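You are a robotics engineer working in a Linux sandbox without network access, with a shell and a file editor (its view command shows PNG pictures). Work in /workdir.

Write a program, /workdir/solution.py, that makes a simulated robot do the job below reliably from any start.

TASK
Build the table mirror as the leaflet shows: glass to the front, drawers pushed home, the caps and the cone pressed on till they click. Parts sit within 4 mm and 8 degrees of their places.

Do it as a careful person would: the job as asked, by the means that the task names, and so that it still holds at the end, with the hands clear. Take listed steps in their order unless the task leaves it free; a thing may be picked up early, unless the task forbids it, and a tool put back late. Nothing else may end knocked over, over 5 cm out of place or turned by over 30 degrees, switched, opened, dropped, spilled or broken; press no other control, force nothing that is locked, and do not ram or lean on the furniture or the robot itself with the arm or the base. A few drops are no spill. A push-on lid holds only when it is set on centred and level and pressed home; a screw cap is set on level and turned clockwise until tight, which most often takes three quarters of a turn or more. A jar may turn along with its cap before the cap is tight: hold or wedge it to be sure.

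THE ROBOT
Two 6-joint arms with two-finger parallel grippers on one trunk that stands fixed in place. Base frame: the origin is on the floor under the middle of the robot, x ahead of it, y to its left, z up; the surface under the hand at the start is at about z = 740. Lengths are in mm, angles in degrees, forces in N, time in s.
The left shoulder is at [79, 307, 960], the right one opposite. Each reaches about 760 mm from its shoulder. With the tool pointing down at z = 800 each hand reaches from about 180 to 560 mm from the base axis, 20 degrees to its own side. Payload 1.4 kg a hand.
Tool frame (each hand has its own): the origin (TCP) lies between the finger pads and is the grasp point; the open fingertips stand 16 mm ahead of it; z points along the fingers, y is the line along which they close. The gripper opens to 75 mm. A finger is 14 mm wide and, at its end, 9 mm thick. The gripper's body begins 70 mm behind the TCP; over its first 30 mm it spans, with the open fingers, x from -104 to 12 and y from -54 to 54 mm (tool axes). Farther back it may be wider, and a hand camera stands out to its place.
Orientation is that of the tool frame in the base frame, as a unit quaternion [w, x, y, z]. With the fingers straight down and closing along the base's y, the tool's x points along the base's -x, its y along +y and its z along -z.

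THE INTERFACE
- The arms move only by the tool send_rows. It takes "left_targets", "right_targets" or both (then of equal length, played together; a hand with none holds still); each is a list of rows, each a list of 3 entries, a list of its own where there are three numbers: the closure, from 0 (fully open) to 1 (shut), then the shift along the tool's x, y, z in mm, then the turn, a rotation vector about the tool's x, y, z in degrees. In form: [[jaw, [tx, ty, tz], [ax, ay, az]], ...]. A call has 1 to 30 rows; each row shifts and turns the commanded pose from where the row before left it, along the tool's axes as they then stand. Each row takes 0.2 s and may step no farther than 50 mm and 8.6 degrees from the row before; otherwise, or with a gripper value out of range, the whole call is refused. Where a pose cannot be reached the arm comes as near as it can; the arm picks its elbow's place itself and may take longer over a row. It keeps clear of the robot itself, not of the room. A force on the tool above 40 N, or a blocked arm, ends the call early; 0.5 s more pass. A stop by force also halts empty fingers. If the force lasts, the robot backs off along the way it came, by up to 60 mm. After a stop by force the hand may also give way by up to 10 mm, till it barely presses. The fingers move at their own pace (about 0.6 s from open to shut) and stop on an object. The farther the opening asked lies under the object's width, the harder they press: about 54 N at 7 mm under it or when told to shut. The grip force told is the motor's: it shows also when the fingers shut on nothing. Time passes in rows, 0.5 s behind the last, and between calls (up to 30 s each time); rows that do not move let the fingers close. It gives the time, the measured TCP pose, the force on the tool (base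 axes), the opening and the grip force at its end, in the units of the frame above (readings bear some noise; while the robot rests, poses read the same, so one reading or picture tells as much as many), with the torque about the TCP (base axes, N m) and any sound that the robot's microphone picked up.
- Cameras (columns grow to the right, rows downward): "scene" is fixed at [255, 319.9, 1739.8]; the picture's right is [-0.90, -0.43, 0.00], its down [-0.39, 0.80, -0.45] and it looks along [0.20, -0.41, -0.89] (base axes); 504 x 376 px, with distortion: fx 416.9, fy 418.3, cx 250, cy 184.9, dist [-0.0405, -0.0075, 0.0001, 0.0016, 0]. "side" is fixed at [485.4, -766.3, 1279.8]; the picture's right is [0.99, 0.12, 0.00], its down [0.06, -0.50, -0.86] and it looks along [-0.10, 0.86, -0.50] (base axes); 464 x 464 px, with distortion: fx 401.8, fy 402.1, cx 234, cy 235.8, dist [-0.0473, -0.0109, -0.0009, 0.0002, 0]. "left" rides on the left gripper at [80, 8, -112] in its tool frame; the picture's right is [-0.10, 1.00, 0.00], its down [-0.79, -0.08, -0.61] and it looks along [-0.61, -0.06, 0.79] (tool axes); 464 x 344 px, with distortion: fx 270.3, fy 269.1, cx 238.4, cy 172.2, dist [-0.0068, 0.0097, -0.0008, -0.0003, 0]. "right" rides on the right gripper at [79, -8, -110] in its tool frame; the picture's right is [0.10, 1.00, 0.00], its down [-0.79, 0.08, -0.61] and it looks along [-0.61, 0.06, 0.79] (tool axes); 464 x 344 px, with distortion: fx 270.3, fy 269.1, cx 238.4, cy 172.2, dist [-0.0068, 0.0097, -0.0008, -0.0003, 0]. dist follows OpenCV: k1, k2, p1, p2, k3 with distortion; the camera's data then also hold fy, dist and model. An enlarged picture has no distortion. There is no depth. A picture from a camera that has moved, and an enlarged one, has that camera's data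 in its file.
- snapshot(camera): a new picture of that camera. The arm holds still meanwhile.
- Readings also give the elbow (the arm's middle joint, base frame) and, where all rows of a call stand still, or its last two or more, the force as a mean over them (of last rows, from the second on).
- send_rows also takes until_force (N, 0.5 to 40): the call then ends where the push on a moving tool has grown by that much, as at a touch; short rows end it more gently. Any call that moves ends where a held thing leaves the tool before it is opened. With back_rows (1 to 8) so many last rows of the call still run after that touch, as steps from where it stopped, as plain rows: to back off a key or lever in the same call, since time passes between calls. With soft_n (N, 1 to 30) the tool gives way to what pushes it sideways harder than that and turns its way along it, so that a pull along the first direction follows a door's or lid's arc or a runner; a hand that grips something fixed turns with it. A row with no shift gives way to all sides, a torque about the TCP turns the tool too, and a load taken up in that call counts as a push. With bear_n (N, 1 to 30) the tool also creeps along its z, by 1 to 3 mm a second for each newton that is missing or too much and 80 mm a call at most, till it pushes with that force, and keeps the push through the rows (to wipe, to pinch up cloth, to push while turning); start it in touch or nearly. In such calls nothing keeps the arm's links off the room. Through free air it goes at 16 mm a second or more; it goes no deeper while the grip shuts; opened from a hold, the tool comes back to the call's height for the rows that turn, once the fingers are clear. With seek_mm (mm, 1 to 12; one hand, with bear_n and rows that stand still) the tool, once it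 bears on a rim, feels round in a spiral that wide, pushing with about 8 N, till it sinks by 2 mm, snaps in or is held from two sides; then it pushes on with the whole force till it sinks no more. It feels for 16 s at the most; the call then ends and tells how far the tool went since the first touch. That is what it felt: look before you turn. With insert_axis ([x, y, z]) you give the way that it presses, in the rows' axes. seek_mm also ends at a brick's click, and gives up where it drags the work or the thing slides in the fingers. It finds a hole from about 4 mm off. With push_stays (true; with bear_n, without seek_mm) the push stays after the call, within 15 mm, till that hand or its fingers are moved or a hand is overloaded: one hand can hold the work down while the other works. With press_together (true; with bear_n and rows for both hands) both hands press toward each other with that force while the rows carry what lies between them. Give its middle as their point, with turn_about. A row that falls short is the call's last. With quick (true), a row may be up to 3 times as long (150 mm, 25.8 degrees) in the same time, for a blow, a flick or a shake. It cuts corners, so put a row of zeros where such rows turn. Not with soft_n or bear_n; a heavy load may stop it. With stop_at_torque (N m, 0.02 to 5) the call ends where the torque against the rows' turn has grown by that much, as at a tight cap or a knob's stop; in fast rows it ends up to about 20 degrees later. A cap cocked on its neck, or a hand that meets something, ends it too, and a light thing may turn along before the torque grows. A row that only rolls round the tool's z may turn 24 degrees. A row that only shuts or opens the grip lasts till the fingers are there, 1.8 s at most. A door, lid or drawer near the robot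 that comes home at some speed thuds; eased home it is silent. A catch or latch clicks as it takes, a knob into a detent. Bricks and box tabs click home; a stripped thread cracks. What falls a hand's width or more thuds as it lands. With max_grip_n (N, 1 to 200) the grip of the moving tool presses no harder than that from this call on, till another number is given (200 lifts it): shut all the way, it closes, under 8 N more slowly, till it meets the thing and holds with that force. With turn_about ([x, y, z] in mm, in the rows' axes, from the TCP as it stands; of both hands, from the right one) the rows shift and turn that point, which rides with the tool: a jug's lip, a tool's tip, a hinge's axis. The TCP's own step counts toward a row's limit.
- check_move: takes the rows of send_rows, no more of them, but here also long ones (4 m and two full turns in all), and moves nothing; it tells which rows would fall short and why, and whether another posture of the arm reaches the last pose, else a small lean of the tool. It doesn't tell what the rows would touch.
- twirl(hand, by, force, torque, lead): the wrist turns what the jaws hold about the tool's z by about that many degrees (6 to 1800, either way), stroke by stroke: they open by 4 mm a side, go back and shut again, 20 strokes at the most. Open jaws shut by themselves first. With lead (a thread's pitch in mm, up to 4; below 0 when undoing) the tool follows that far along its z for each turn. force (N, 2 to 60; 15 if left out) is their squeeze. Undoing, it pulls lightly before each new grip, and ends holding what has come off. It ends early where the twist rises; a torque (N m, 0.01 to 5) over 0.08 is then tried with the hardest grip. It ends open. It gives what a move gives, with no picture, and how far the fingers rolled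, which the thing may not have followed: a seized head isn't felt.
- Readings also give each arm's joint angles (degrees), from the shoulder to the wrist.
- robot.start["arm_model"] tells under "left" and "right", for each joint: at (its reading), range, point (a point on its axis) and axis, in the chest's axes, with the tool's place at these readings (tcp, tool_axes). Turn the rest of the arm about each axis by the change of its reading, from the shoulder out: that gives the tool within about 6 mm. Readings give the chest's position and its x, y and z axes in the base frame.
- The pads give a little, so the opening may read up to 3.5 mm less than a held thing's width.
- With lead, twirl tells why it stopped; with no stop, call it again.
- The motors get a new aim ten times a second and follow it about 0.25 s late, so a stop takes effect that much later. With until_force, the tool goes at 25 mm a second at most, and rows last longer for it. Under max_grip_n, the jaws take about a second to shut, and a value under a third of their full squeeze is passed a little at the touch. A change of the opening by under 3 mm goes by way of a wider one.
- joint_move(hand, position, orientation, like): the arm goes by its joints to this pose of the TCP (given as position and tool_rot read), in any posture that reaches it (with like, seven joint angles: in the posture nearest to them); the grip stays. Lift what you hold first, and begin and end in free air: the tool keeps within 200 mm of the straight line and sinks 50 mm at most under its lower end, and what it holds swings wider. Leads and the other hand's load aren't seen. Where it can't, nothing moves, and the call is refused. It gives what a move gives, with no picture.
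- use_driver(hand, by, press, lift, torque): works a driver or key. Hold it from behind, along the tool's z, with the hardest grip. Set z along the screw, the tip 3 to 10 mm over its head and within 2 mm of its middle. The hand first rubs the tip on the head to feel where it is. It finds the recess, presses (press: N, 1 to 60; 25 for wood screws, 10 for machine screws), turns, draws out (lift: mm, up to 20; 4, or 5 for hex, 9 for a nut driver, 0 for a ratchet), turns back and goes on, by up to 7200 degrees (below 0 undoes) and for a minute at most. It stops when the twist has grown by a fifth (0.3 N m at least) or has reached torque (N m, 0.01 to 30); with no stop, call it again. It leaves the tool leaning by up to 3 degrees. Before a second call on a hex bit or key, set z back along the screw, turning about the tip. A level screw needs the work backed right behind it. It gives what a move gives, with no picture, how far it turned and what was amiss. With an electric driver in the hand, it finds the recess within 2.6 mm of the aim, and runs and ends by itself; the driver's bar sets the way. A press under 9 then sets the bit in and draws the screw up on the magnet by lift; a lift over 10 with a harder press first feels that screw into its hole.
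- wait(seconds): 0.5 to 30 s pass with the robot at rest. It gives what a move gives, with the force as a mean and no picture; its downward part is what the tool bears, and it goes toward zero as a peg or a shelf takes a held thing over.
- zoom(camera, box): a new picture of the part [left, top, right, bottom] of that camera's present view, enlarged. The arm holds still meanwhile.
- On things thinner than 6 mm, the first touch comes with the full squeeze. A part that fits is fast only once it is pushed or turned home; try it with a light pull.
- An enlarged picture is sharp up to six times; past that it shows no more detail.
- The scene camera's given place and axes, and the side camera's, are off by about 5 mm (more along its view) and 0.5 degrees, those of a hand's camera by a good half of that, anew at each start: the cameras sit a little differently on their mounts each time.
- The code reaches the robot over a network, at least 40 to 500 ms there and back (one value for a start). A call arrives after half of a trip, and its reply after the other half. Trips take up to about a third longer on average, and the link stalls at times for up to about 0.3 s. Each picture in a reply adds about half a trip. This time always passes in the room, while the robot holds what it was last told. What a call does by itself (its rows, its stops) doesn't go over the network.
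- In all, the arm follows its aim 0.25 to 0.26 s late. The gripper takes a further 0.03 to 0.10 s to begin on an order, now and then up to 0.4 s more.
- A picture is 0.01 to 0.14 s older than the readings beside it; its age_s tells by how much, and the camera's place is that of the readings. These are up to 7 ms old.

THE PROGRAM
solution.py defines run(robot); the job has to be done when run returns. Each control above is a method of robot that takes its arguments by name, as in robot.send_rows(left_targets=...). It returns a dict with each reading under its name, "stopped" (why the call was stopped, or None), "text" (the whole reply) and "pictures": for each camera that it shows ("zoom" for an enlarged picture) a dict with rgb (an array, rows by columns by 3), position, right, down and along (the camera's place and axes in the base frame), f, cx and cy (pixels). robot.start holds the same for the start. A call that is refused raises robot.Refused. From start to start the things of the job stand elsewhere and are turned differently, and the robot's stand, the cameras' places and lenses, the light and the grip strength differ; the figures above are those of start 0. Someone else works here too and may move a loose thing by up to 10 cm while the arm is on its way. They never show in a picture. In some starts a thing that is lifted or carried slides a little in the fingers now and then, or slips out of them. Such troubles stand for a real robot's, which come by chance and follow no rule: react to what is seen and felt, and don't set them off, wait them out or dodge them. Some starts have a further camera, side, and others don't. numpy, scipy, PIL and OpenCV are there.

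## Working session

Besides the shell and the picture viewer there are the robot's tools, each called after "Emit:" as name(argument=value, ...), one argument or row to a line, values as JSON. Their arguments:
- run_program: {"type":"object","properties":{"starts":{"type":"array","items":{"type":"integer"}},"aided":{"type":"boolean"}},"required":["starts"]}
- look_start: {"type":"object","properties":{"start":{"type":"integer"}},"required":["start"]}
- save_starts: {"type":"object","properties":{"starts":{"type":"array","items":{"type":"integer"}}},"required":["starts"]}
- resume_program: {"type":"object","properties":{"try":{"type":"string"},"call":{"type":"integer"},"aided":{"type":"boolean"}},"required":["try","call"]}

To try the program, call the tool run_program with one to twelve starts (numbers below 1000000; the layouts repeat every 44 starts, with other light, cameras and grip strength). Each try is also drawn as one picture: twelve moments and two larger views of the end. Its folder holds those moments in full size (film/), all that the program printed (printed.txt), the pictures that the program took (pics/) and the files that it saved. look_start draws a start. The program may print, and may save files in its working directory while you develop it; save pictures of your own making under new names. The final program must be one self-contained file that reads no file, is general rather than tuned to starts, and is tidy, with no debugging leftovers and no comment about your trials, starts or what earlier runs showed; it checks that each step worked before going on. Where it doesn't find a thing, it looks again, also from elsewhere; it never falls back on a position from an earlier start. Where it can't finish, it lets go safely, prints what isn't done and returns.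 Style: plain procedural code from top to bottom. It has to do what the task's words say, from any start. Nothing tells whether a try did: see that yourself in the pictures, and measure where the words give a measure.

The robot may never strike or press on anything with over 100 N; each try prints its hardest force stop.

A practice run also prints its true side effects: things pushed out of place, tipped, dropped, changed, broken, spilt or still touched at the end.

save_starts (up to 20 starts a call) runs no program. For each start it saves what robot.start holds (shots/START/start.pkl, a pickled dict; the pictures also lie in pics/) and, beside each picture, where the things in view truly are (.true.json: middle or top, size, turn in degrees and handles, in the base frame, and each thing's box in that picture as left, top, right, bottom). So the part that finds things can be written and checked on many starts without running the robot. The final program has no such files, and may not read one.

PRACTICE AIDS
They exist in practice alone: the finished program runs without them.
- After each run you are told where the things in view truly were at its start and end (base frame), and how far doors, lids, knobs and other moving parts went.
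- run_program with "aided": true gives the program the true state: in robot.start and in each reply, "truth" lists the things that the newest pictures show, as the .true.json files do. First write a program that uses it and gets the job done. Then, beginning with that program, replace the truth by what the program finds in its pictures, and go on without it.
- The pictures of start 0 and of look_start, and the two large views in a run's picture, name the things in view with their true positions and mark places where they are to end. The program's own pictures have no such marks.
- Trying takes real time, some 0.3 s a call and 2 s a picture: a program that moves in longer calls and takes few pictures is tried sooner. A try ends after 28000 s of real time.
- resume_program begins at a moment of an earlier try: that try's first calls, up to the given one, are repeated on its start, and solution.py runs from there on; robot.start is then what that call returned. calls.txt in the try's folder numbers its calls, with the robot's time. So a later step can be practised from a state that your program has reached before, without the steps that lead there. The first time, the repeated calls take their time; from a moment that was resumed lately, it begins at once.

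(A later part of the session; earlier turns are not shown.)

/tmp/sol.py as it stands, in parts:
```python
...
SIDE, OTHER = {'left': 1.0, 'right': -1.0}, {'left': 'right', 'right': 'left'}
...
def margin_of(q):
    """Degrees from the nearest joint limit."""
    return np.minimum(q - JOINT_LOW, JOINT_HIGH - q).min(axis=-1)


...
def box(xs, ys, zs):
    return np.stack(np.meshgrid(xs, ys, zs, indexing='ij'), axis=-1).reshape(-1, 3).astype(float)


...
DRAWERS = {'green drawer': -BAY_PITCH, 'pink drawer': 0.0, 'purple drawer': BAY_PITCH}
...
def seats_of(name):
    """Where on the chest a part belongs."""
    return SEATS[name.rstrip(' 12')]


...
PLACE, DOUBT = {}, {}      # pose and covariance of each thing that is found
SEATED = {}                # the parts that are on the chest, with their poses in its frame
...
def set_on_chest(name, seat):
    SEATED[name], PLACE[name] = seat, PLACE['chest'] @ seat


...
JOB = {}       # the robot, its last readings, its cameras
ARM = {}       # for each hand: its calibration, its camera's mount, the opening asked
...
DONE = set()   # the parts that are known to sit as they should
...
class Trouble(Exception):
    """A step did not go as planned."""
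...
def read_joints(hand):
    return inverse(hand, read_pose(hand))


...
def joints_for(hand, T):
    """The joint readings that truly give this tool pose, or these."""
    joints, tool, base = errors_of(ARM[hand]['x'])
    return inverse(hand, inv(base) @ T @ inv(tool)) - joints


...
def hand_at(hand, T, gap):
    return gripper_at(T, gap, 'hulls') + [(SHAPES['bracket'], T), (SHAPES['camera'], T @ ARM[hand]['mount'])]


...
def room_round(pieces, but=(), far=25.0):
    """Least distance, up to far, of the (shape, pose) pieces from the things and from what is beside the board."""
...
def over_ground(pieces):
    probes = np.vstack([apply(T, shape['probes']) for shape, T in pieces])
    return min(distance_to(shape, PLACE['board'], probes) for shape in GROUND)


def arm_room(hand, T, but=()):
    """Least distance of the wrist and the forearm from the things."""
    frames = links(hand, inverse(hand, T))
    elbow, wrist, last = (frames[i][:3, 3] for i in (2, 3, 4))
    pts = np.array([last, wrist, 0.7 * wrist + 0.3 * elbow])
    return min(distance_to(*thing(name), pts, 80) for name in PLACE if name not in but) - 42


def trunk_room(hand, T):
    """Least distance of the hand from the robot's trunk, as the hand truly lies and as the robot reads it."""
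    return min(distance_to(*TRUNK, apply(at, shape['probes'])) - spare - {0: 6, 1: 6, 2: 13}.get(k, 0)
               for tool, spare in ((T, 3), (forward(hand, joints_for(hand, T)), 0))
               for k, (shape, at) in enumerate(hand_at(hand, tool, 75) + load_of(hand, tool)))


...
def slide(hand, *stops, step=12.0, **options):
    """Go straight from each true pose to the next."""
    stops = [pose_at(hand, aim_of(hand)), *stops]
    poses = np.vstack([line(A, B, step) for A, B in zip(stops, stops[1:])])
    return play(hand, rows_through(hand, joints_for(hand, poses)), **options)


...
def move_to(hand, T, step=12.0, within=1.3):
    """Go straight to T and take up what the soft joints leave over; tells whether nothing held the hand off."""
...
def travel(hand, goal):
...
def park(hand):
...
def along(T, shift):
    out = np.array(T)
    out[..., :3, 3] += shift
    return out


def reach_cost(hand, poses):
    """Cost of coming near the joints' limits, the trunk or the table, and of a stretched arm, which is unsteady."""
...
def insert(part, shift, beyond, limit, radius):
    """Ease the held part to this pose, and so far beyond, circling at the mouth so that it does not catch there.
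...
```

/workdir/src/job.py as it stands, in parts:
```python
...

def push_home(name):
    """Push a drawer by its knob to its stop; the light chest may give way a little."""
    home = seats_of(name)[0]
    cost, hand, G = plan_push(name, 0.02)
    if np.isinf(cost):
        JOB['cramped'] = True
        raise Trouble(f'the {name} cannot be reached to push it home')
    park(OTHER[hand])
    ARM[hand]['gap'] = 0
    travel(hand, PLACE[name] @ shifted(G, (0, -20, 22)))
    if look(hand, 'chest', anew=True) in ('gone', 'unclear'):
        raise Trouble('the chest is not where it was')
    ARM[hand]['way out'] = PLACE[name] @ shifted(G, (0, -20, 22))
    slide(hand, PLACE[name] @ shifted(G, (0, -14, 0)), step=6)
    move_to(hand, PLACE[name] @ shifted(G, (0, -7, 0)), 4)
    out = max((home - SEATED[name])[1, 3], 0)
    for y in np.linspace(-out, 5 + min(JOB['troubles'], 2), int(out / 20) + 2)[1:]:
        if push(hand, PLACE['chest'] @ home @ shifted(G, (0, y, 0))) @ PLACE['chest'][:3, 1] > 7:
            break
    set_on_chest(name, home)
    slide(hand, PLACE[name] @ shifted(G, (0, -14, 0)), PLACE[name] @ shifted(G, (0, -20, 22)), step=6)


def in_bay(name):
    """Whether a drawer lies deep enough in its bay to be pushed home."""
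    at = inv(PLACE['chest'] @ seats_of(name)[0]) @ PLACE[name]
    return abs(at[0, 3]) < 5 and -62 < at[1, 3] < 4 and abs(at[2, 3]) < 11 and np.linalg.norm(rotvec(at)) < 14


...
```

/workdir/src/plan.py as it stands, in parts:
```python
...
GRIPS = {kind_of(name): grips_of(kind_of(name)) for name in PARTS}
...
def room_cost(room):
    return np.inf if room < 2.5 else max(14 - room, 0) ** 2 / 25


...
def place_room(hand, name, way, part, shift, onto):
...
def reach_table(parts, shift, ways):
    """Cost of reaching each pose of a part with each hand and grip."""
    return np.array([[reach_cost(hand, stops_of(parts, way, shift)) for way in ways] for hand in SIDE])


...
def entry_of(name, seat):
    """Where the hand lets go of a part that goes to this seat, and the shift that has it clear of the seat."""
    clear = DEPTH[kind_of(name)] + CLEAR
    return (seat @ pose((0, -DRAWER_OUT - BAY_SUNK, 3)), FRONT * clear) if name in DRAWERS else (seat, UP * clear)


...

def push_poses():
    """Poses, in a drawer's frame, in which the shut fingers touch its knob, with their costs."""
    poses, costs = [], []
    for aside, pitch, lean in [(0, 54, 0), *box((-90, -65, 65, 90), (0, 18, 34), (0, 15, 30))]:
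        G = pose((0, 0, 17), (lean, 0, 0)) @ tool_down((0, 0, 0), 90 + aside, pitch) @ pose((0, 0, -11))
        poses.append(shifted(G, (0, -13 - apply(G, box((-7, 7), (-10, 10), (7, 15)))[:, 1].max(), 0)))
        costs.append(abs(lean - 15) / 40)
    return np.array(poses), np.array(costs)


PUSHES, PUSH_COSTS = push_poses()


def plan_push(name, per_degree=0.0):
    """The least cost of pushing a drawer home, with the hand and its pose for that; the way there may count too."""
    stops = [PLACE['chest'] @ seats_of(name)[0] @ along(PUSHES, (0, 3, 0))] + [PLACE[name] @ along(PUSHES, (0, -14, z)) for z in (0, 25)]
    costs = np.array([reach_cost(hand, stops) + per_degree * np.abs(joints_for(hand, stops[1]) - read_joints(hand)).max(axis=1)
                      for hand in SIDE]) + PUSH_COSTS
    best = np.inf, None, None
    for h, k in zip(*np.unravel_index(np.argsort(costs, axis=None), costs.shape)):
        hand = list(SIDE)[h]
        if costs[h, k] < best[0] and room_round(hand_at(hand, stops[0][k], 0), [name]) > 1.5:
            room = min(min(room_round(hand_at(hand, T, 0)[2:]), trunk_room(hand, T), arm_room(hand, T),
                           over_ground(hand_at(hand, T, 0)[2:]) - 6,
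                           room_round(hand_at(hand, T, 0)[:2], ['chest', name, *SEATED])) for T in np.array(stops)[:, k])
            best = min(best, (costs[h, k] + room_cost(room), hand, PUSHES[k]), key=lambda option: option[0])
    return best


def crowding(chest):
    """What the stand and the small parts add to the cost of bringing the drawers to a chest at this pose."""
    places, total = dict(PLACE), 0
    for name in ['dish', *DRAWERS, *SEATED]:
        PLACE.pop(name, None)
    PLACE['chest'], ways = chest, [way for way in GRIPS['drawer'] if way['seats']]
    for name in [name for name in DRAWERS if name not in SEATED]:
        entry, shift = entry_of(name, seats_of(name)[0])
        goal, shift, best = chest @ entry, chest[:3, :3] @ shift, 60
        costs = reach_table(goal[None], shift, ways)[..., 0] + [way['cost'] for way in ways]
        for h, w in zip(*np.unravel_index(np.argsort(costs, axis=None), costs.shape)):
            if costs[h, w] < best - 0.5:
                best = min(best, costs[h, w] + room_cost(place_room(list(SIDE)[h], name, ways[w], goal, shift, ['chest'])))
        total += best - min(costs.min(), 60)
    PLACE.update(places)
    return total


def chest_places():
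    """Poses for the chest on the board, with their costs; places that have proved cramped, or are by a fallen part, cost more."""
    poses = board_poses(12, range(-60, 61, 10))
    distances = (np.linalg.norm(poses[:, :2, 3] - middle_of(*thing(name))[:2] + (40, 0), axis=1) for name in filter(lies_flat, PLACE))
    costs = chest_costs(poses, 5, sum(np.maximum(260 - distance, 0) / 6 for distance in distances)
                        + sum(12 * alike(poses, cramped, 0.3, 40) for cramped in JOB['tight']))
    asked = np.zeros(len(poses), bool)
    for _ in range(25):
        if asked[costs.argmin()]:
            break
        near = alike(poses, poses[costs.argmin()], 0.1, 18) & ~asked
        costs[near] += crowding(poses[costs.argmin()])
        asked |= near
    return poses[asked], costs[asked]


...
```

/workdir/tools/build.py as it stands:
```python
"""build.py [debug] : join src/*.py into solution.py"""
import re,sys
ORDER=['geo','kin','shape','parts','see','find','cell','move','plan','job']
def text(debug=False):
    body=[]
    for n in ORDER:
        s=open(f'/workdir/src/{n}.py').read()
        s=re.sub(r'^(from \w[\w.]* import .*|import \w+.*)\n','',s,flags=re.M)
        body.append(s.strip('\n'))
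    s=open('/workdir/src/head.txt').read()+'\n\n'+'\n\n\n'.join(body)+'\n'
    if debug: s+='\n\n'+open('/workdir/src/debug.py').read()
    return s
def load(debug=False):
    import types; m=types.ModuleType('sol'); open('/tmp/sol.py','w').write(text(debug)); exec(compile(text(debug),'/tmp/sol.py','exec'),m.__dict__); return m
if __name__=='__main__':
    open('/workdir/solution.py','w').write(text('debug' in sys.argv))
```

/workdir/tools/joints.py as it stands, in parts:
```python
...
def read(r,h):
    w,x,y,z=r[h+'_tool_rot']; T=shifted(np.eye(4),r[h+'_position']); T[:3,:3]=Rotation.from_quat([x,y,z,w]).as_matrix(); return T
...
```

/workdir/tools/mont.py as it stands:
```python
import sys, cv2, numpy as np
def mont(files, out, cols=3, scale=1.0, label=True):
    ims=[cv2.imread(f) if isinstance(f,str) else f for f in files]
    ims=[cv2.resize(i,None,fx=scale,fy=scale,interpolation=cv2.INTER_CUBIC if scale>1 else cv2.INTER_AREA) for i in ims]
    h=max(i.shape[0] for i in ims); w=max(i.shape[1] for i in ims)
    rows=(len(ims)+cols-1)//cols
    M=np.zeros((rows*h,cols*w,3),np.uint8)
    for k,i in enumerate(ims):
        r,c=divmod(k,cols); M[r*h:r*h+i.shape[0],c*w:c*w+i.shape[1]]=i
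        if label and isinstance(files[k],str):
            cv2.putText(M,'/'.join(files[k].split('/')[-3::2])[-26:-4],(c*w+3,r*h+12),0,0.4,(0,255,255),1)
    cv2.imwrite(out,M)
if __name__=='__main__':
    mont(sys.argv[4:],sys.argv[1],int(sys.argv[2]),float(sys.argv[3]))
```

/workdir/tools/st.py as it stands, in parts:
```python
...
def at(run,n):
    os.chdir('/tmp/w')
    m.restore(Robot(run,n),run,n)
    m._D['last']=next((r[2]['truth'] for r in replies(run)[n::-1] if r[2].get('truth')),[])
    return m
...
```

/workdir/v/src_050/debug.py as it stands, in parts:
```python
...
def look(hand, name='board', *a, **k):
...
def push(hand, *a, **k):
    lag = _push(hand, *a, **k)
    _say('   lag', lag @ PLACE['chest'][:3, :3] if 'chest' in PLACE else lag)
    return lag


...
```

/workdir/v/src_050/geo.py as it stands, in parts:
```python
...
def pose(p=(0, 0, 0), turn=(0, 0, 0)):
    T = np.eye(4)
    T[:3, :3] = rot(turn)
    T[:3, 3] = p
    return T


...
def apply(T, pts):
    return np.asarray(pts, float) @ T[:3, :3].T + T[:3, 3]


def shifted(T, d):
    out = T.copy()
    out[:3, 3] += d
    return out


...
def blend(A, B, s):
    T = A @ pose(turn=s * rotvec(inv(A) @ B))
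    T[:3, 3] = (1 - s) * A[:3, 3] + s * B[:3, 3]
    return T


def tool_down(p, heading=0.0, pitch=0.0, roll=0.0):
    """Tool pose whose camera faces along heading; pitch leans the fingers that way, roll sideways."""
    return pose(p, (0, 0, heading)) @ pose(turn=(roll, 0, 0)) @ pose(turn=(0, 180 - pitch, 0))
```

```bash
cd /workdir && cat > /tmp/p2.py <<'E'
import sys; sys.path.insert(0,'/workdir/tools')
from st import *
np.set_printoptions(precision=1,suppress=True,linewidth=160)
for n in (332,431,514,575):
    m=at('051_start41',n)
    name='purple drawer'
    opts=[(0, 54, 0), *m.box((-90, -65, 65, 90), (0, 18, 34), (0, 15, 30))]
    stops = [m.PLACE['chest'] @ m.seats_of(name)[0] @ m.along(m.PUSHES, (0, 3, 0))] + [m.PLACE[name] @ m.along(m.PUSHES, (0, -14, z)) for z in (0, 25)]
    print(n)
    for hand in m.SIDE:
        c=m.reach_cost(hand,stops)
        each=[m.reach_cost(hand,[s,s]) for s in stops]
        marg=[m.margin_of(m.joints_for(hand,s)) for s in stops]
        for k in range(len(opts)):
            if min(x[k] for x in marg)>-3:
                S=np.array(stops)[:,k]
                r=[(round(m.room_round(m.hand_at(hand,T,0)[2:])),round(m.trunk_room(hand,T)),round(m.arm_room(hand,T)),round(m.over_ground(m.hand_at(hand,T,0)[2:])-6),round(m.room_round(m.hand_at(hand,T,0)[:2],['chest',name,*m.SEATED]))) for T in S]
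                print(' ',hand,opts[k],np.array([x[k] for x in marg]),np.array([x[k] for x in each]),r,round(m.room_round(m.hand_at(hand, stops[0][k], 0), [name]),1))
    print({h:m.ARM[h]['x'][:6] for h in m.SIDE})
E
OMP_NUM_THREADS=1 timeout 300 python3 /tmp/p2.py 2>&1 | tail -120
```

```text
  left [65. 34. 15.] [30.4  7.7  8.5] [inf inf inf] [(25, -33, 38, 34, 25), (25, -46, 38, 34, 25), (25, -40, 38, 34, 25)] 6.7
  left [90.  0.  0.] [40.9 35.8 36.9] [ 0. inf inf] [(25, 24, 38, 34, 25), (25, -1, 38, 34, 25), (25, -1, 38, 34, 25)] 2.8
  left [90.  0. 15.] [42.1 20.7 21.9] [ 0. inf inf] [(25, 16, 38, 34, 25), (25, -13, 38, 34, 20), (25, -12, 38, 34, 25)] 7.9
  left [90.  0. 30.] [27.8  7.5  8.1] [2.6 inf inf] [(25, 0, 38, 34, 25), (12, -22, 38, 34, 12), (25, -23, 38, 34, 25)] 7.7
  left [90. 18.  0.] [31.6 32.6 33.9] [inf inf inf] [(25, -7, 38, 34, 25), (25, -25, 38, 34, 25), (25, -18, 38, 34, 25)] 2.2
  left [90. 18. 15.] [31.7 16.4 17.8] [inf inf inf] [(25, -14, 38, 34, 25), (25, -38, 38, 34, 25), (25, -30, 38, 34, 25)] 7.9
  left [90. 18. 30.] [24.2  1.8  2.6] [inf inf inf] [(25, -28, 38, 34, 25), (25, -43, 38, 34, 19), (25, -44, 38, 34, 25)] 7.7
  left [90. 34.  0.] [22.  21.1 21.1] [inf inf inf] [(25, -33, 38, 34, 25), (25, -42, 38, 34, 25), (25, -30, 38, 34, 25)] 1.0
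  left [90. 34. 15.] [20.8 18.8 19.6] [inf inf inf] [(25, -33, 38, 34, 25), (25, -45, 38, 34, 25), (25, -43, 38, 34, 25)] 7.9
  left [90. 34. 30.] [20.   5.   5.4] [inf inf inf] [(25, -34, 38, 34, 25), (25, -45, 38, 34, 25), (25, -46, 38, 34, 25)] 7.7
  right [65.  0.  0.] [45.  33.8 29.3] [0.  0.4 0. ] [(25, 24, 38, 34, 25), (25, 10, 38, 34, 25), (25, 14, 38, 34, 25)] -6.1
  right [65.  0. 15.] [32.3 14.6 10. ] [0.  inf 1.4] [(25, 12, 38, 34, 25), (25, -7, 38, 34, 25), (25, 2, 38, 34, 25)] -0.8
  right [65. 18.  0.] [60.  45.3 40.6] [inf inf inf] [(25, -8, 38, 34, 25), (25, -25, 38, 34, 25), (25, -7, 38, 34, 25)] -1.4
  right [65. 18. 15.] [45.5 25.1 20.6] [inf inf inf] [(25, -24, 38, 34, 25), (25, -33, 38, 34, 25), (25, -20, 38, 34, 25)] 3.7
  right [65. 34.  0.] [55.3 45.4 45.2] [inf inf inf] [(25, -32, 38, 34, 25), (25, -35, 38, 34, 25), (25, -33, 38, 34, 25)] 2.2
  right [65. 34. 15.] [46.5 32.5 28. ] [inf inf inf] [(25, -33, 38, 34, 25), (25, -46, 38, 34, 25), (25, -40, 38, 34, 25)] 6.7
  right [65. 34. 30.] [36.4  6.7  2.6] [inf inf inf] [(25, -33, 38, 34, 25), (25, -46, 38, 27, 25), (25, -46, 38, 34, 25)] 7.5
  right [90.  0.  0.] [43.5 31.3 26.9] [ 0. inf inf] [(25, 24, 38, 34, 25), (25, -6, 38, 34, 25), (25, -2, 38, 34, 25)] 2.8
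  right [90.  0. 15.] [30.6 11.1  6.4] [ 0. inf inf] [(25, 18, 38, 34, 25), (25, -19, 38, 34, 20), (25, -15, 38, 34, 25)] 7.9
  right [90. 18.  0.] [61.3 54.4 49.7] [inf inf inf] [(25, -8, 38, 34, 25), (25, -26, 38, 34, 25), (25, -18, 38, 34, 25)] 2.2
  right [90. 18. 15.] [53.7 35.6 31. ] [inf inf inf] [(25, -11, 38, 34, 25), (25, -38, 38, 34, 25), (25, -30, 38, 34, 25)] 7.9
  right [90. 18. 30.] [37.9 12.6  8.1] [inf inf inf] [(25, -21, 38, 34, 25), (25, -43, 38, 34, 19), (25, -44, 38, 34, 25)] 7.7
  right [90. 34.  0.] [45.2 59.7 59.6] [inf inf inf] [(25, -32, 38, 34, 25), (25, -42, 38, 34, 25), (25, -30, 38, 34, 25)] 1.0
  right [90. 34. 15.] [56.  49.3 49.3] [inf inf inf] [(25, -32, 38, 34, 25), (25, -45, 38, 34, 25), (25, -43, 38, 34, 25)] 7.9
  right [90. 34. 30.] [44.8 35.6 31.2] [inf inf inf] [(25, -39, 38, 34, 25), (25, -45, 38, 34, 25), (25, -46, 38, 34, 25)] 7.7
{'left': array([-0.2,  1. , -0.6, -1.4, -1. ,  0.6]), 'right': array([-0.8,  0.6,  0.4,  1.3, -0.5, -1. ])}
514
  left (0, 54, 0) [30.  10.   8.5] [inf inf inf] [(25, -21, 38, 19, 25), (25, -45, 38, -3, 25), (25, -46, 38, 19, 25)] 5.4
  left [-90.   0.   0.] [35.4 36.4 36.5] [0. 0. 0.] [(25, -29, 38, 34, 25), (25, -39, 38, 34, 25), (25, -39, 38, 34, 25)] 2.8
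  left [-90.   0.  15.] [36.3 34.8 35.5] [0.  0.6 1. ] [(25, -39, 38, 34, 25), (25, -45, 38, 34, 25), (25, -39, 38, 34, 25)] 7.9
  left [-90.   0.  30.] [36.7 20.6 20.6] [0.  2.1 2.9] [(25, -46, 38, 34, 25), (25, -45, 38, 34, 25), (25, -46, 38, 34, 25)] 7.7
  left [-90.  18.   0.] [27.6 26.5 26.4] [0. 0. 0.] [(25, -5, 38, 34, 25), (25, -35, 38, 34, 25), (25, -24, 38, 34, 25)] 2.3
  left [-90.  18.  15.] [27.8 26.6 26.5] [0. 0. 0.] [(25, -20, 38, 34, 25), (25, -39, 38, 34, 25), (25, -38, 38, 34, 25)] 7.9
  left [-90.  18.  30.] [28.1 18.3 18.5] [0. 0. 0.] [(25, -35, 38, 34, 25), (25, -45, 38, 34, 25), (25, -41, 38, 34, 25)] 7.7
  left [-90.  34.   0.] [19.3 15.8 15.6] [0. 0. 0.] [(17, 14, 38, 34, 25), (25, -18, 38, 34, 25), (25, -12, 38, 34, 25)] 1.1
  left [-90.  34.  15.] [18.7 14.6 14.4] [0. 0. 0.] [(22, -1, 38, 34, 25), (25, -31, 38, 34, 25), (25, -23, 38, 34, 25)] 7.9
  left [-90.  34.  30.] [18.6 14.2 14. ] [0. 0. 0.] [(25, -19, 38, 34, 25), (22, -46, 38, 31, 25), (25, -35, 38, 34, 25)] 7.7
  left [-65.   0.   0.] [38.7 56.1 55.5] [ 0. inf inf] [(25, -24, 38, 34, 25), (25, -38, 38, 34, 25), (25, -38, 38, 34, 25)] -6.1
  left [-65.   0.  15.] [60.4 38.7 39.5] [ 0. inf inf] [(25, -32, 38, 34, 25), (25, -46, 38, 34, 25), (25, -38, 38, 34, 25)] -0.5
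  left [-65.   0.  30.] [47.6 23.6 24. ] [ 0. inf inf] [(25, -38, 38, 34, 25), (25, -45, 38, 34, 25), (25, -43, 38, 34, 25)] 4.6
  left [-65.  18.   0.] [51.5 46.1 47. ] [0.  1.2 1.8] [(25, -5, 38, 34, 25), (25, -35, 38, 34, 25), (25, -27, 38, 34, 25)] -1.4
  left [-65.  18.  15.] [54.3 29.4 30.1] [0.  4.3 inf] [(25, -15, 38, 34, 25), (25, -38, 38, 34, 25), (25, -35, 38, 34, 25)] 4.1
  left [-65.  18.  30.] [38.  15.5 15.4] [ 0. inf inf] [(25, -28, 38, 34, 25), (19, -45, 38, 34, 25), (25, -39, 38, 34, 25)] 7.4
  left [-65.  34.   0.] [49.8 40.6 41.3] [0. 0. 0.] [(25, 9, 38, 34, 25), (25, -24, 38, 34, 25), (25, -18, 38, 34, 25)] 2.3
  left [-65.  34.  15.] [48.6 25.6 25.9] [0.  0.  0.1] [(25, -2, 38, 34, 25), (24, -34, 38, 33, 25), (25, -26, 38, 34, 25)] 6.5
  left [-65.  34.  30.] [34.3 14.3 13.3] [0.  0.  0.2] [(25, -17, 38, 32, 25), (11, -44, 38, 14, 25), (20, -37, 38, 34, 25)] 7.5
  left [65.  0.  0.] [38.5 56.1 55.2] [0.  0.8 0. ] [(25, 24, 38, 34, 25), (25, 8, 38, 34, 25), (25, 18, 38, 34, 25)] -6.1
  left [65.  0. 15.] [57.2 38.7 39.5] [0.5 inf 0.4] [(25, 8, 38, 34, 25), (25, -13, 38, 34, 25), (25, 5, 38, 34, 25)] -0.8
  left [65.  0. 30.] [47.1 23.4 23.8] [inf inf inf] [(25, -17, 38, 34, 25), (25, -33, 38, 34, 25), (25, -15, 38, 34, 25)] 4.9
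  left [65. 18.  0.] [49.5 46.9 47.9] [inf inf inf] [(25, -7, 38, 34, 25), (25, -25, 38, 34, 25), (25, -7, 38, 34, 25)] -1.4
  left [65. 18. 15.] [50.5 30.2 31. ] [inf inf inf] [(25, -26, 38, 34, 25), (25, -33, 38, 34, 25), (25, -22, 38, 34, 25)] 3.7
  left [65. 18. 30.] [39.1 16.2 16.1] [inf inf inf] [(25, -33, 38, 34, 25), (25, -33, 38, 34, 25), (25, -33, 38, 34, 25)] 7.4
  left [65. 34.  0.] [45.9 42.3 43. ] [inf inf inf] [(25, -33, 38, 34, 25), (25, -35, 38, 34, 25), (25, -33, 38, 34, 25)] 2.2
  left [65. 34. 15.] [45.1 27.4 27.7] [inf inf inf] [(25, -33, 38, 34, 25), (25, -46, 38, 34, 25), (25, -40, 38, 34, 25)] 6.7
  left [65. 34. 30.] [36.8 15.9 15.1] [inf inf inf] [(25, -33, 38, 34, 25), (25, -46, 38, 28, 25), (25, -46, 38, 34, 25)] 7.5
  left [90.  0.  0.] [32.9 35.1 35.2] [ 0. inf inf] [(25, 24, 38, 34, 25), (25, -1, 38, 34, 25), (25, -1, 38, 34, 25)] 2.8
  left [90.  0. 15.] [33.1 34.8 35.5] [ 0. inf inf] [(25, 16, 38, 34, 25), (25, -13, 38, 34, 25), (25, -12, 38, 34, 25)] 7.9
  left [90.  0. 30.] [32.9 20.3 20.4] [2.6 inf inf] [(25, 0, 38, 34, 25), (24, -22, 38, 34, 25), (25, -24, 38, 34, 25)] 7.7
  left [90. 18.  0.] [24.9 25.  25. ] [inf inf inf] [(25, -7, 38, 34, 25), (25, -26, 38, 34, 25), (25, -18, 38, 34, 25)] 2.2
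  left [90. 18. 15.] [24.2 24.4 24.4] [inf inf inf] [(25, -14, 38, 34, 25), (25, -38, 38, 34, 25), (25, -30, 38, 34, 25)] 7.9
  left [90. 18. 30.] [23.9 19.2 19.4] [inf inf inf] [(25, -28, 38, 34, 25), (25, -43, 38, 34, 25), (25, -44, 38, 34, 25)] 7.7
  left [90. 34.  0.] [16.3 14.1 14. ] [inf inf inf] [(25, -33, 38, 34, 25), (25, -42, 38, 34, 25), (25, -30, 38, 34, 25)] 1.0
  left [90. 34. 15.] [14.5 11.9 11.8] [inf inf inf] [(25, -33, 38, 34, 25), (25, -45, 38, 34, 25), (25, -43, 38, 34, 25)] 7.9
  left [90. 34. 30.] [13.3 10.6 10.4] [inf inf inf] [(25, -35, 38, 34, 25), (25, -45, 38, 34, 25), (25, -46, 38, 34, 25)] 7.7
  right [65.  0.  0.] [53.7 46.7 41.8] [0.  0.4 0. ] [(25, 24, 38, 34, 25), (25, 10, 38, 34, 25), (25, 16, 38, 34, 25)] -6.1
  right [65.  0. 15.] [44.6 32.5 27.9] [0.  inf 0.8] [(25, 12, 38, 34, 25), (25, -7, 38, 34, 25), (25, 4, 38, 34, 25)] -0.8
  right [65.  0. 30.] [32.9 15.8 11.5] [inf inf inf] [(25, -9, 38, 34, 25), (25, -31, 38, 34, 25), (25, -8, 38, 34, 25)] 4.9
  right [65. 18.  0.] [44.7 53.9 52.7] [inf inf inf] [(25, -8, 38, 34, 25), (25, -25, 38, 34, 25), (25, -7, 38, 34, 25)] -1.4
  right [65. 18. 15.] [53.4 41.7 36.8] [inf inf inf] [(25, -24, 38, 34, 25), (25, -33, 38, 34, 25), (25, -20, 38, 34, 25)] 3.7
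  right [65. 18. 30.] [44.3 22.7 18.4] [inf inf inf] [(25, -33, 38, 34, 25), (25, -37, 38, 34, 25), (25, -33, 38, 34, 25)] 7.4
  right [65. 34.  0.] [34.6 48.6 48.3] [inf inf inf] [(25, -32, 38, 34, 25), (25, -35, 38, 34, 25), (25, -33, 38, 34, 25)] 2.2
  right [65. 34. 15.] [44. 42. 42.] [inf inf inf] [(25, -33, 38, 34, 25), (25, -46, 38, 34, 25), (25, -40, 38, 34, 25)] 6.7
  right [65. 34. 30.] [35.9 27.4 23. ] [inf inf inf] [(25, -33, 38, 34, 25), (25, -46, 38, 28, 25), (25, -46, 38, 34, 25)] 7.5
  right [90.  0.  0.] [52.7 45.3 40.5] [ 0. inf inf] [(25, 24, 38, 34, 25), (25, -4, 38, 34, 25), (25, -1, 38, 34, 25)] 2.8
  right [90.  0. 15.] [43.7 31.1 26.7] [ 0. inf inf] [(25, 20, 38, 34, 25), (25, -17, 38, 34, 25), (25, -13, 38, 34, 25)] 7.9
  right [90.  0. 30.] [32.2 14.3 10.2] [ 0. inf inf] [(25, 9, 38, 34, 25), (24, -28, 38, 34, 25), (25, -25, 38, 34, 25)] 7.7
  right [90. 18.  0.] [42.  55.9 58.1] [inf inf inf] [(25, -8, 38, 34, 25), (25, -26, 38, 34, 25), (25, -18, 38, 34, 25)] 2.2
  right [90. 18. 15.] [50.2 50.8 45.8] [inf inf inf] [(25, -11, 38, 34, 25), (25, -38, 38, 34, 25), (25, -30, 38, 34, 25)] 7.9
  right [90. 18. 30.] [52.8 33.3 28.8] [inf inf inf] [(25, -19, 38, 34, 25), (25, -43, 38, 34, 25), (25, -44, 38, 34, 25)] 7.7
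  right [90. 34.  0.] [26.3 41.5 43.6] [inf inf inf] [(25, -32, 38, 34, 25), (25, -42, 38, 34, 25), (25, -30, 38, 34, 25)] 1.0
  right [90. 34. 15.] [34.7 49.6 49.6] [inf inf inf] [(25, -32, 38, 34, 25), (25, -45, 38, 34, 25), (25, -43, 38, 34, 25)] 7.9
  right [90. 34. 30.] [44.6 40.2 40.3] [inf inf inf] [(25, -38, 38, 34, 25), (25, -45, 38, 34, 25), (25, -46, 38, 34, 25)] 7.7
{'left': array([-0.2,  1. , -0.6, -1.4, -1. ,  0.6]), 'right': array([-0.7,  0.7,  0.3,  1.4, -0.5, -1. ])}
575
  left [-90.   0.   0.] [29.6 20.3 22. ] [ 0. inf inf] [(25, -38, 38, 34, 25), (25, -39, 38, 34, 16), (25, -39, 38, 34, 18)] 2.8
  left [-90.   0.  15.] [28.   5.2  7.2] [ 0. inf inf] [(25, -39, 38, 34, 25), (25, -45, 38, 34, 15), (25, -39, 38, 34, 18)] 7.9
  left [-90.  18.   0.] [17.9 12.3 12. ] [0.  0.1 0.2] [(25, -20, 38, 34, 25), (25, -39, 38, 34, 12), (25, -39, 38, 34, 19)] 2.3
  left [-90.  18.  15.] [16.5  8.7  8.2] [0.  1.9 2.6] [(25, -31, 38, 34, 25), (25, -43, 38, 34, 9), (25, -38, 38, 34, 19)] 7.9
  left [-65.   0.   0.] [48.6 24.2 25.7] [ 1. inf inf] [(25, -35, 38, 34, 25), (25, -39, 38, 34, 17), (25, -38, 38, 34, 20)] -6.1
  left [-65.   0.  15.] [32.1  9.  11. ] [inf inf inf] [(25, -37, 38, 34, 25), (25, -46, 38, 34, 17), (25, -38, 38, 34, 20)] -0.5
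  left [-65.  18.   0.] [42.  19.3 21.1] [ 0. inf inf] [(25, -21, 38, 34, 25), (25, -38, 38, 34, 14), (25, -37, 38, 34, 20)] -1.4
  left [-65.  18.  15.] [25.9  4.9  7.1] [0.1 inf inf] [(25, -30, 38, 34, 25), (12, -45, 38, 34, 12), (24, -39, 38, 34, 20)] 4.1
  left [-65.  34.   0.] [34.7 20.  21.6] [ 0. inf inf] [(25, -8, 38, 34, 25), (16, -36, 38, 34, 9), (14, -35, 38, 34, 19)] 2.3
  left [-65.  34.  15.] [25.1  9.1 10.6] [ 0. inf inf] [(22, -20, 38, 34, 22), (6, -40, 38, 33, 8), (6, -38, 38, 34, 19)] 6.5
  left [-65.  34.  30.] [12.5  1.4  2.2] [0.1 inf inf] [(6, -29, 38, 32, 13), (6, -46, 38, 14, 5), (6, -44, 38, 34, 17)] 5.7
  left [65.  0.  0.] [51.3 27.9 29.3] [ 0. inf inf] [(25, 24, 38, 34, 25), (25, -3, 38, 34, 3), (25, -3, 38, 34, 18)] -6.1
  left [65.  0. 15.] [35.1 13.7 15.4] [0.5 inf inf] [(25, 8, 38, 34, 25), (25, -16, 38, 34, 3), (25, -14, 38, 34, 17)] -0.8
  left [65.  0. 30.] [20.   0.6  2.3] [inf inf inf] [(25, -17, 38, 34, 25), (25, -33, 38, 34, 2), (25, -26, 38, 34, 17)] 4.9
  left [65. 18.  0.] [40.5 16.7 18.6] [inf inf inf] [(25, -7, 38, 34, 25), (25, -30, 38, 34, 10), (25, -20, 38, 34, 20)] -1.4
  left [65. 18. 15.] [24.2  1.6  3.9] [inf inf inf] [(25, -26, 38, 34, 25), (25, -43, 38, 34, 9), (25, -34, 38, 34, 20)] 3.7
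  left [65. 34.  0.] [33.5 10.6 12.3] [inf inf inf] [(25, -33, 38, 34, 25), (25, -45, 38, 34, 12), (25, -33, 38, 34, 20)] 2.2
  left [90.  0.  0.] [43.7 24.6 26.1] [0.2 inf inf] [(25, 15, 38, 34, 25), (25, -22, 38, 34, 2), (25, -18, 38, 34, 17)] 2.8
  left [90.  0. 15.] [31.5 10.8 12.5] [3.3 inf inf] [(25, 1, 38, 34, 25), (24, -33, 38, 34, 0), (25, -31, 38, 34, 15)] 7.9
  left [90.  0. 30.] [16.9 -1.4 -0.1] [inf inf inf] [(25, -10, 38, 34, 25), (8, -42, 38, 34, -4), (12, -41, 38, 34, 12)] 7.7
  left [90. 18.  0.] [32.9 20.7 22.5] [inf inf inf] [(25, -9, 38, 34, 25), (25, -42, 38, 34, 10), (25, -30, 38, 34, 21)] 2.2
  left [90. 18. 15.] [28.1  5.2  7.4] [inf inf inf] [(25, -22, 38, 34, 25), (25, -45, 38, 34, 8), (25, -39, 38, 34, 19)] 7.9
  left [90. 34.  0.] [21.7 20.1 20.1] [inf inf inf] [(25, -33, 38, 34, 25), (25, -45, 38, 34, 12), (25, -38, 38, 34, 23)] 1.0
  left [90. 34. 15.] [20.2  7.6  9.4] [inf inf inf] [(25, -40, 38, 34, 25), (25, -45, 38, 34, 11), (25, -45, 38, 34, 20)] 7.9
  right [65.  0.  0.] [40.9 25.7 21. ] [ 0. inf inf] [(25, 24, 38, 34, 25), (25, -7, 38, 34, 3), (25, -3, 38, 34, 18)] -6.1
  right [65. 18.  0.] [54.2 36.3 31.7] [inf inf inf] [(25, -8, 38, 34, 25), (25, -30, 38, 34, 10), (25, -20, 38, 34, 20)] -1.4
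  right [65. 18. 15.] [36.9 10.7  5.4] [inf inf inf] [(25, -24, 38, 34, 25), (25, -43, 38, 34, 9), (25, -34, 38, 34, 20)] 3.7
  right [65. 34.  0.] [50.1 40.6 38.5] [inf inf inf] [(25, -32, 38, 34, 25), (25, -45, 38, 34, 12), (25, -33, 38, 34, 20)] 2.2
  right [65. 34. 15.] [46.1 18.1 13.5] [inf inf inf] [(25, -35, 38, 34, 25), (25, -46, 38, 34, 12), (25, -45, 38, 34, 20)] 6.7
  right [90.  0.  0.] [38.8 21.9 17. ] [0.5 inf inf] [(25, 10, 38, 34, 25), (25, -24, 38, 34, 2), (25, -20, 38, 34, 17)] 2.8
  right [90. 18.  0.] [62.5 46.5 41.9] [inf inf inf] [(25, -10, 38, 34, 25), (25, -42, 38, 34, 10), (25, -30, 38, 34, 21)] 2.2
  right [90. 18. 15.] [46.1 23.5 18.7] [inf inf inf] [(25, -22, 38, 34, 25), (25, -45, 38, 34, 8), (25, -39, 38, 34, 19)] 7.9
  right [90. 34.  0.] [55.5 58.3 58.2] [inf inf inf] [(25, -32, 38, 34, 25), (25, -45, 38, 34, 12), (25, -38, 38, 34, 23)] 1.0
  right [90. 34. 15.] [54.7 45.5 41. ] [inf inf inf] [(25, -40, 38, 34, 25), (25, -45, 38, 34, 11), (25, -45, 38, 34, 20)] 7.9
  right [90. 34. 30.] [44.4 20.3 15.7] [inf inf inf] [(25, -45, 38, 34, 25), (25, -46, 38, 34, 8), (25, -46, 38, 34, 19)] 7.7
{'left': array([-0.2,  0.9, -0.6, -1.4, -1. ,  0.5]), 'right': array([-0.8,  0.8,  0.3,  1.4, -0.5, -1.1])}
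```

```bash
cd /workdir && sed -i 's/for n in (332,431,514,575):/for n in (332,):/; s/if min(x\[k\] for x in marg)>-3:/if min(x[k] for x in marg)>-3 and min(m.trunk_room(hand,T) for T in np.array(stops)[:,k])>-8:/' /tmp/p2.py && OMP_NUM_THREADS=1 timeout 300 python3 /tmp/p2.py 2>&1 | tail -30; sed -n 1,149p src/parts.py | grep -n -i -E "TRUNK|DRAWER_LENGTH|BAY_SUNK|bracket|camera|def gripper_at" ; grep -n "TRUNK" src/*.py | head -20
```

```text
332
  left [-65.  34.   0.] [60.5 35.9 36.5] [0.  2.8 4.3] [(25, 24, 38, 34, 25), (25, -6, 38, 34, 25), (25, -3, 38, 34, 25)] 2.3
  left [65.  0.  0.] [34.3 30.7 30.6] [0.  0.8 0.4] [(25, 24, 38, 34, 25), (25, 8, 38, 34, 25), (25, 11, 38, 34, 25)] -6.1
  left [90.  0.  0.] [9.2 5.3 5.1] [0.6 6.5 inf] [(25, 24, 38, 34, 25), (25, 1, 38, 34, 25), (25, 1, 38, 34, 25)] 2.8
  right [65.  0.  0.] [48.  50.6 45.9] [0.  0.5 1.2] [(25, 24, 38, 34, 25), (25, 7, 38, 34, 25), (25, 7, 38, 34, 25)] -6.1
  right [90.  0.  0.] [48.  50.1 45.4] [ 0. inf inf] [(25, 24, 38, 34, 25), (25, -4, 38, 34, 25), (25, -3, 38, 34, 25)] 2.8
{'left': array([-0.3,  0.9, -0.6, -1.4, -1.1,  0.5]), 'right': array([-0.8,  0.6,  0.5,  1.2, -0.5, -1.1])}
10:CHEST_TOP, BAY_FLOOR, BAY_PITCH, BAY_SUNK = 52.3, 12.1, 64.0, 4.0
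12:POST_HEIGHT, FORK_DEPTH, TAB_HALF, CAP_DEPTH, DRAWER_LENGTH = 107.0, 32.0, 10.4, 9.0, 90.0
33:    tray = np.vstack([box((-28.9, 28.9), (3, 87), (0, 31.2)), box((-28, 28), (DRAWER_LENGTH,), (2.5, 31.2))])
37:                      [(quad((-26, 26), (3.3, DRAWER_LENGTH - 3), (31.2,)), UP), (box((-29, 29), (0,), (3,)), FRONT)],
103:        bracket=make_shape([(box((-14, 85), (-14, 14), (-132, -120)), '')], step=5, skin_step=30),
104:        camera=make_shape([(square((0, 0), 13, (-26, 0)), '')], step=5),
107:        trunk=make_shape([(box((-150, 160), (-430, 430), (800, 860)), '')]
120:         **{name: [pose((x, BAY_SUNK - 50, BAY_FLOOR))] for name, x in DRAWERS.items()}}
146:def gripper_at(T, gap, fingers='fingers'):
src/cell.py:145:    return [part + (1.2,) for part in parts + [TRUNK]]
src/cell.py:272:    others = [finger + (1.0,) for finger in gripper_at(T, read_gap(HELD['hand'])) + [TRUNK]] + screens()
src/cell.py:309:    slack, others = DOUBT.get('board', spread(10, 10, 0.05, 0.02, 0.02, 2)), [TRUNK + (15,)]
src/cell.py:338:    view['cast'] = cast_seen(view, [TRUNK + (15,)] + screens())
src/cell.py:349:        fit = locate([view], [thing(n) for n in group], screens(group) + [TRUNK + (4,)], DOUBT[name] + leeway(name, 3, 2))
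src/find.py:13:TRUNK = (SHAPES['trunk'], np.eye(4))
src/find.py:124:        fit = locate([tinted], [(SHAPES['board'], T)], [TRUNK + (15,)], spread(12, 12, 2, 0.3, 0.3, 2.5), 3000)
src/find.py:227:    shape, others = shape_of(name), screens() + [TRUNK + (4,)]
src/job.py:382:    for name in [name for name in loose() if name in PLACE and middle_of(*thing(name))[0] < BY_TRUNK]:
src/move.py:19:BY_TRUNK = 200.0       # nearer to the robot than this, the hand must lean and lift away from the trunk
src/move.py:63:    return min(distance_to(*TRUNK, apply(at, shape['probes'])) - spare - {0: 6, 1: 6, 2: 13}.get(k, 0)
src/move.py:169:    inward, T = toward_shoulder(hand, T), shifted(T, (np.clip(BY_TRUNK + 30 - T[0, 3], 0, height / 2), 0, 0))
src/plan.py:99:    return UP * (27 if kind_of(name) == 'post' else 20) + np.clip(BY_TRUNK - T[..., :1, 3], 0, 25) * (0.8, 0, 0)
src/plan.py:354:    return np.maximum(BY_TRUNK + 50 - spots[:, 0], 0) / 5
```

```bash
cd /workdir && (OMP_NUM_THREADS=1 timeout 400 python3 tools/t_plan.py 41 129 > /tmp/a.txt 2>&1 & OMP_NUM_THREADS=1 timeout 400 python3 tools/t_plan.py 85 173 > /tmp/b.txt 2>&1; wait); cut -c1-900 /tmp/a.txt /tmp/b.txt
```

```text
41 ches:Rp24c1 >@(425,-10,-90) dish:Rp-24c4 >@(294,-47,105) dish:Lp22c4 >@(455,140,75) ches:Lp12c21 >@(371,-34,-150) purp:Lp0c7 > purp:Lp12c7 /r1 pink:Lp0c4 > pink:Lp30c0 /l1 gree:Lp-12c2 > gree:Lp24c1 /r1 cone:Rp12c0 dish:Lp12c0 post:Rp24c0 post:Rp24c0 mirr:Rp15l0c0 cap :Rp12c1 cap :Rp22c0 [The mirror is built.] 44s n547
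129 ches:Rp24c1 >@(425,-10,-90) dish:Rp-24c4 >@(294,-47,105) dish:Lp22c4 >@(455,140,75) ches:Lp12c21 >@(371,-34,-150) purp:Rp0c7 > purp:Lp12c7 /r1 pink:Lp0c4 > pink:Lp30c0 /l1 gree:Lp-12c2 > gree:Lp24c1 /l1 cone:Rp12c0 dish:Lp12c0 post:Rp24c0 post:Rp24c0 mirr:Rp15l0c0 cap :Rp12c1 cap :Rp22c0 [The mirror is built.] 40s n553
85 ches:Rp24c1 >@(425,-10,-90) dish:Rp-24c4 >@(295,-47,90) dish:Lp12c4 >@(455,140,75) ches:Rp12c20 >@(371,-34,-150) purp:Lp0c7 > purp:Lp12c7 /r1 pink:Lp0c4 > pink:Lp30c0 /l1 gree:Lp0c2 > gree:Lp30c1 /l1 cone:Rp12c0 dish:Lp12c0 post:Rp24c0 post:Rp24c0 mirr:Rp15l0c0 cap :Rp12c1 cap :Rp22c0 [The mirror is built.] 38s n548
173 ches:Rp24c1 >@(425,-10,-90) dish:Rp-24c4 >@(294,-47,105) dish:Rp12c2 >@(245,-100,90) ches:Lp12c21 >@(371,14,-150) purp:Lp0c9 > purp:Lp12c8 /l2 pink:Lp15c3 > pink:Lp30c0 /l1 gree:Lp-12c2 > gree:Lp24c1 /l1 cone:Rp12c0 dish:Lp-5c1 post:Rp24c0 post:Rp24c0 mirr:Rp15l0c0 cap :Rp12c0 cap :Rp22c0 [The mirror is built.] 37s n549
```

```bash
cd /workdir && cat tools/ed.py | head -30 && python3 - <<'E'
import sys; sys.path.insert(0,'tools')
s=open('src/plan.py').read()
a=s.index('def push_poses():'); b=s.index('def crowding(chest):')
new='''def push_poses():
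    """Poses, in a drawer's frame, in which the shut fingers touch its knob, and the costs of going from each to each."""
    options, poses = np.array([(0, 54, 0), *box((-90, -65, 65, 90), (0, 18, 34), (0, 15, 30))]), []
    for aside, pitch, lean in options:
        G = pose((0, 0, 17), (lean, 0, 0)) @ tool_down((0, 0, 0), 90 + aside, pitch) @ pose((0, 0, -11))
        poses.append(shifted(G, (0, -13 - apply(G, box((-7, 7), (-10, 10), (7, 15)))[:, 1].max(), 0)))
    change = np.linalg.norm(options[:, None] - options, axis=2)
    return np.array(poses), np.where(change < 32, change / 8 + np.abs(options[:, 2] - 15) / 40, np.inf)


PUSHES, PUSH_COSTS = push_poses()
OFF_KNOB = (0, -20, 22)     # where the fingers stand before and after a push


def push_room(hand, name, T):
    pieces = hand_at(hand, T, 0)
    if room_round(pieces, [name]) < 1.5:
        return 0
    return min(room_round(pieces[2:]), trunk_room(hand, T), arm_room(hand, T), over_ground(pieces[2:]) - 6,
               room_round(pieces[:2], ['chest', name, *SEATED]))


def plan_push(name, per_degree=0.0):
    """The least cost of pushing a drawer home, the hand, and its first and last pose; the way there may count too."""
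    stops = np.array([[drawer @ along(PUSHES, shift) for shift in ((0, y, 0), OFF_KNOB)]
                      for drawer, y in ((PLACE[name], -14), (PLACE['chest'] @ seats_of(name)[0], 3))])
    costs, checked = np.array([[reach_cost(hand, poses) for poses in stops] for hand in SIDE]), set()
    costs[:, 0] += [per_degree * np.abs(joints_for(hand, stops[0, 0]) - read_joints(hand)).max(axis=1) for hand in SIDE]
    while True:
        total = costs[:, 0, :, None] + costs[:, 1, None] + PUSH_COSTS
        h, first, last = np.unravel_index(total.argmin(), total.shape)
        unchecked = {(h, 0, first), (h, 1, last)} - checked
        if np.isinf(total.min()) or not unchecked:
            return total.min(), list(SIDE)[h], PUSHES[first], PUSHES[last]
        for h, end, k in unchecked:
            costs[h, end, k] += room_cost(min(push_room(list(SIDE)[h], name, T) for T in stops[end, :, k]))
        checked |= unchecked


'''
s=s[:a]+new+s[b:]
old=s[s.index('def crowding(chest):'):s.index('def chest_places():')]
new='''def crowding(chest):
    """What the trunk, the stand and the small parts add to the cost of fitting the drawers to a chest at this pose."""
    places, total = dict(PLACE), 0
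    for name in ['dish', *DRAWERS, *SEATED]:
        PLACE.pop(name, None)
    PLACE['chest'], ways = chest, [way for way in GRIPS['drawer'] if way['seats']]
    for name in [name for name in DRAWERS if name not in DONE]:
        entry, shift = entry_of(name, seats_of(name)[0])
        goal, shift, best = chest @ entry, chest[:3, :3] @ shift, 60
        if name not in SEATED:
            costs = reach_table(goal[None], shift, ways)[..., 0] + [way['cost'] for way in ways]
            for h, w in zip(*np.unravel_index(np.argsort(costs, axis=None), costs.shape)):
                if costs[h, w] < best - 0.5:
                    best = min(best, costs[h, w] + room_cost(place_room(list(SIDE)[h], name, ways[w], goal, shift, ['chest'])))
            total += best - min(costs.min(), 60)
        PLACE[name] = goal
        total += min(plan_push(name)[0] / 2, 30)
        del PLACE[name]
    PLACE.update(places)
    return total


'''
s=s.replace(old,new)
open('src/plan.py','w').write(s)
s=open('src/job.py').read()
old=s[s.index('def push_home(name):'):s.index('def in_bay(name):')]
new='''def push_home(name):
    """Push a drawer by its knob to its stop; the light chest may give way a little."""
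    home = seats_of(name)[0]
    cost, hand, first, last = plan_push(name, 0.02)
    if np.isinf(cost):
        JOB['cramped'] = True
        raise Trouble(f'the {name} cannot be reached to push it home')
    park(OTHER[hand])
    ARM[hand]['gap'] = 0
    travel(hand, PLACE[name] @ shifted(first, OFF_KNOB))
    if look(hand, 'chest', anew=True) in ('gone', 'unclear'):
        raise Trouble('the chest is not where it was')
    ARM[hand]['way out'] = PLACE[name] @ shifted(first, OFF_KNOB)
    slide(hand, PLACE[name] @ shifted(first, (0, -14, 0)), step=6)
    move_to(hand, PLACE[name] @ shifted(first, (0, -7, 0)), 4)
    out, beyond = max((home - SEATED[name])[1, 3], 0), 5 + min(JOB['troubles'], 2)
    for s in np.linspace(0, 1, int(out / 20) + 2)[1:]:
        G = shifted(blend(first, last, s), (0, s * (out + beyond) - out, 0))
        if push(hand, PLACE['chest'] @ home @ G) @ PLACE['chest'][:3, 1] > 7:
            break
    set_on_chest(name, home)
    slide(hand, PLACE[name] @ shifted(last, (0, -14, 0)), PLACE[name] @ shifted(last, OFF_KNOB), step=6)


'''
s=s.replace(old,new)
open('src/job.py','w').write(s)
E
grep -n "plan_push\|push_home" src/debug.py; grep -n "def blend" -A8 src/geo.py; grep -n "def shifted" -A6 src/geo.py
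cat > /tmp/p1.py <<'E'
import sys,time; sys.path.insert(0,'/workdir/tools')
from st import *
np.set_printoptions(precision=1,suppress=True,linewidth=160)
opts=[(0, 54, 0), *map(tuple,m.box((-90, -65, 65, 90), (0, 18, 34), (0, 15, 30)).astype(int).tolist())]
def nm(G): return opts[np.abs(m.PUSHES-G).sum(axis=(1,2)).argmin()]
for n in (332,382,431,461,514,545,575,606):
    m=at('051_start41',n)
    t=time.time(); r=m.plan_push('purple drawer')
    print(n,round(r[0],1),r[1],nm(r[2]),nm(r[3]),round(time.time()-t,2))
E
OMP_NUM_THREADS=1 timeout 300 python3 /tmp/p1.py 2>&1 | tail -20
```

```text
"""sub(file, old, new): exact single replacement in src/"""
def sub(f, old, new):
    p=f'/workdir/src/{f}.py'; s=open(p).read()
    assert s.count(old)==1, (f, s.count(old), old[:70])
    open(p,'w').write(s.replace(old,new))
def between(f, a, b, new):
    p=f'/workdir/src/{f}.py'; s=open(p).read()
    i=s.index(a); j=s.index(b,i+1) if b else len(s)
    open(p,'w').write(s[:i]+new+s[j:])
190:for _n in ('survey', 'calibrate', 'take', 'approach', 'line_up', 'let_go', 'put_down', 'set_chest', 'push_home', 'bring', 'recover', 'inspect', 'centre_mirror', 'next_step', 'examine'):
68:def blend(A, B, s):
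69-    T = A @ pose(turn=s * rotvec(inv(A) @ B))
70-    T[:3, 3] = (1 - s) * A[:3, 3] + s * B[:3, 3]
71-    return T
72-
73-
74-def tool_down(p, heading=0.0, pitch=0.0, roll=0.0):
75-    """Tool pose whose camera faces along heading; pitch leans the fingers that way, roll sideways."""
76-    return pose(p, (0, 0, heading)) @ pose(turn=(roll, 0, 0)) @ pose(turn=(0, 180 - pitch, 0))
35:def shifted(T, d):
36-    out = T.copy()
37-    out[:3, 3] += d
38-    return out
39-
40-
41-def unit(v):
332 8.5 left (65, 0, 0) (90, 0, 0) 0.13
382 4.4 right (65, 0, 0) (90, 0, 0) 0.22
431 4.4 right (65, 0, 0) (90, 0, 0) 0.23
461 4.4 right (65, 0, 0) (90, 0, 0) 0.24
514 4.4 right (65, 0, 0) (90, 0, 0) 0.27
545 4.4 right (65, 0, 0) (90, 0, 0) 0.23
575 inf left (0, 54, 0) (0, 54, 0) 0.04
606 inf left (0, 54, 0) (0, 54, 0) 0.03
```

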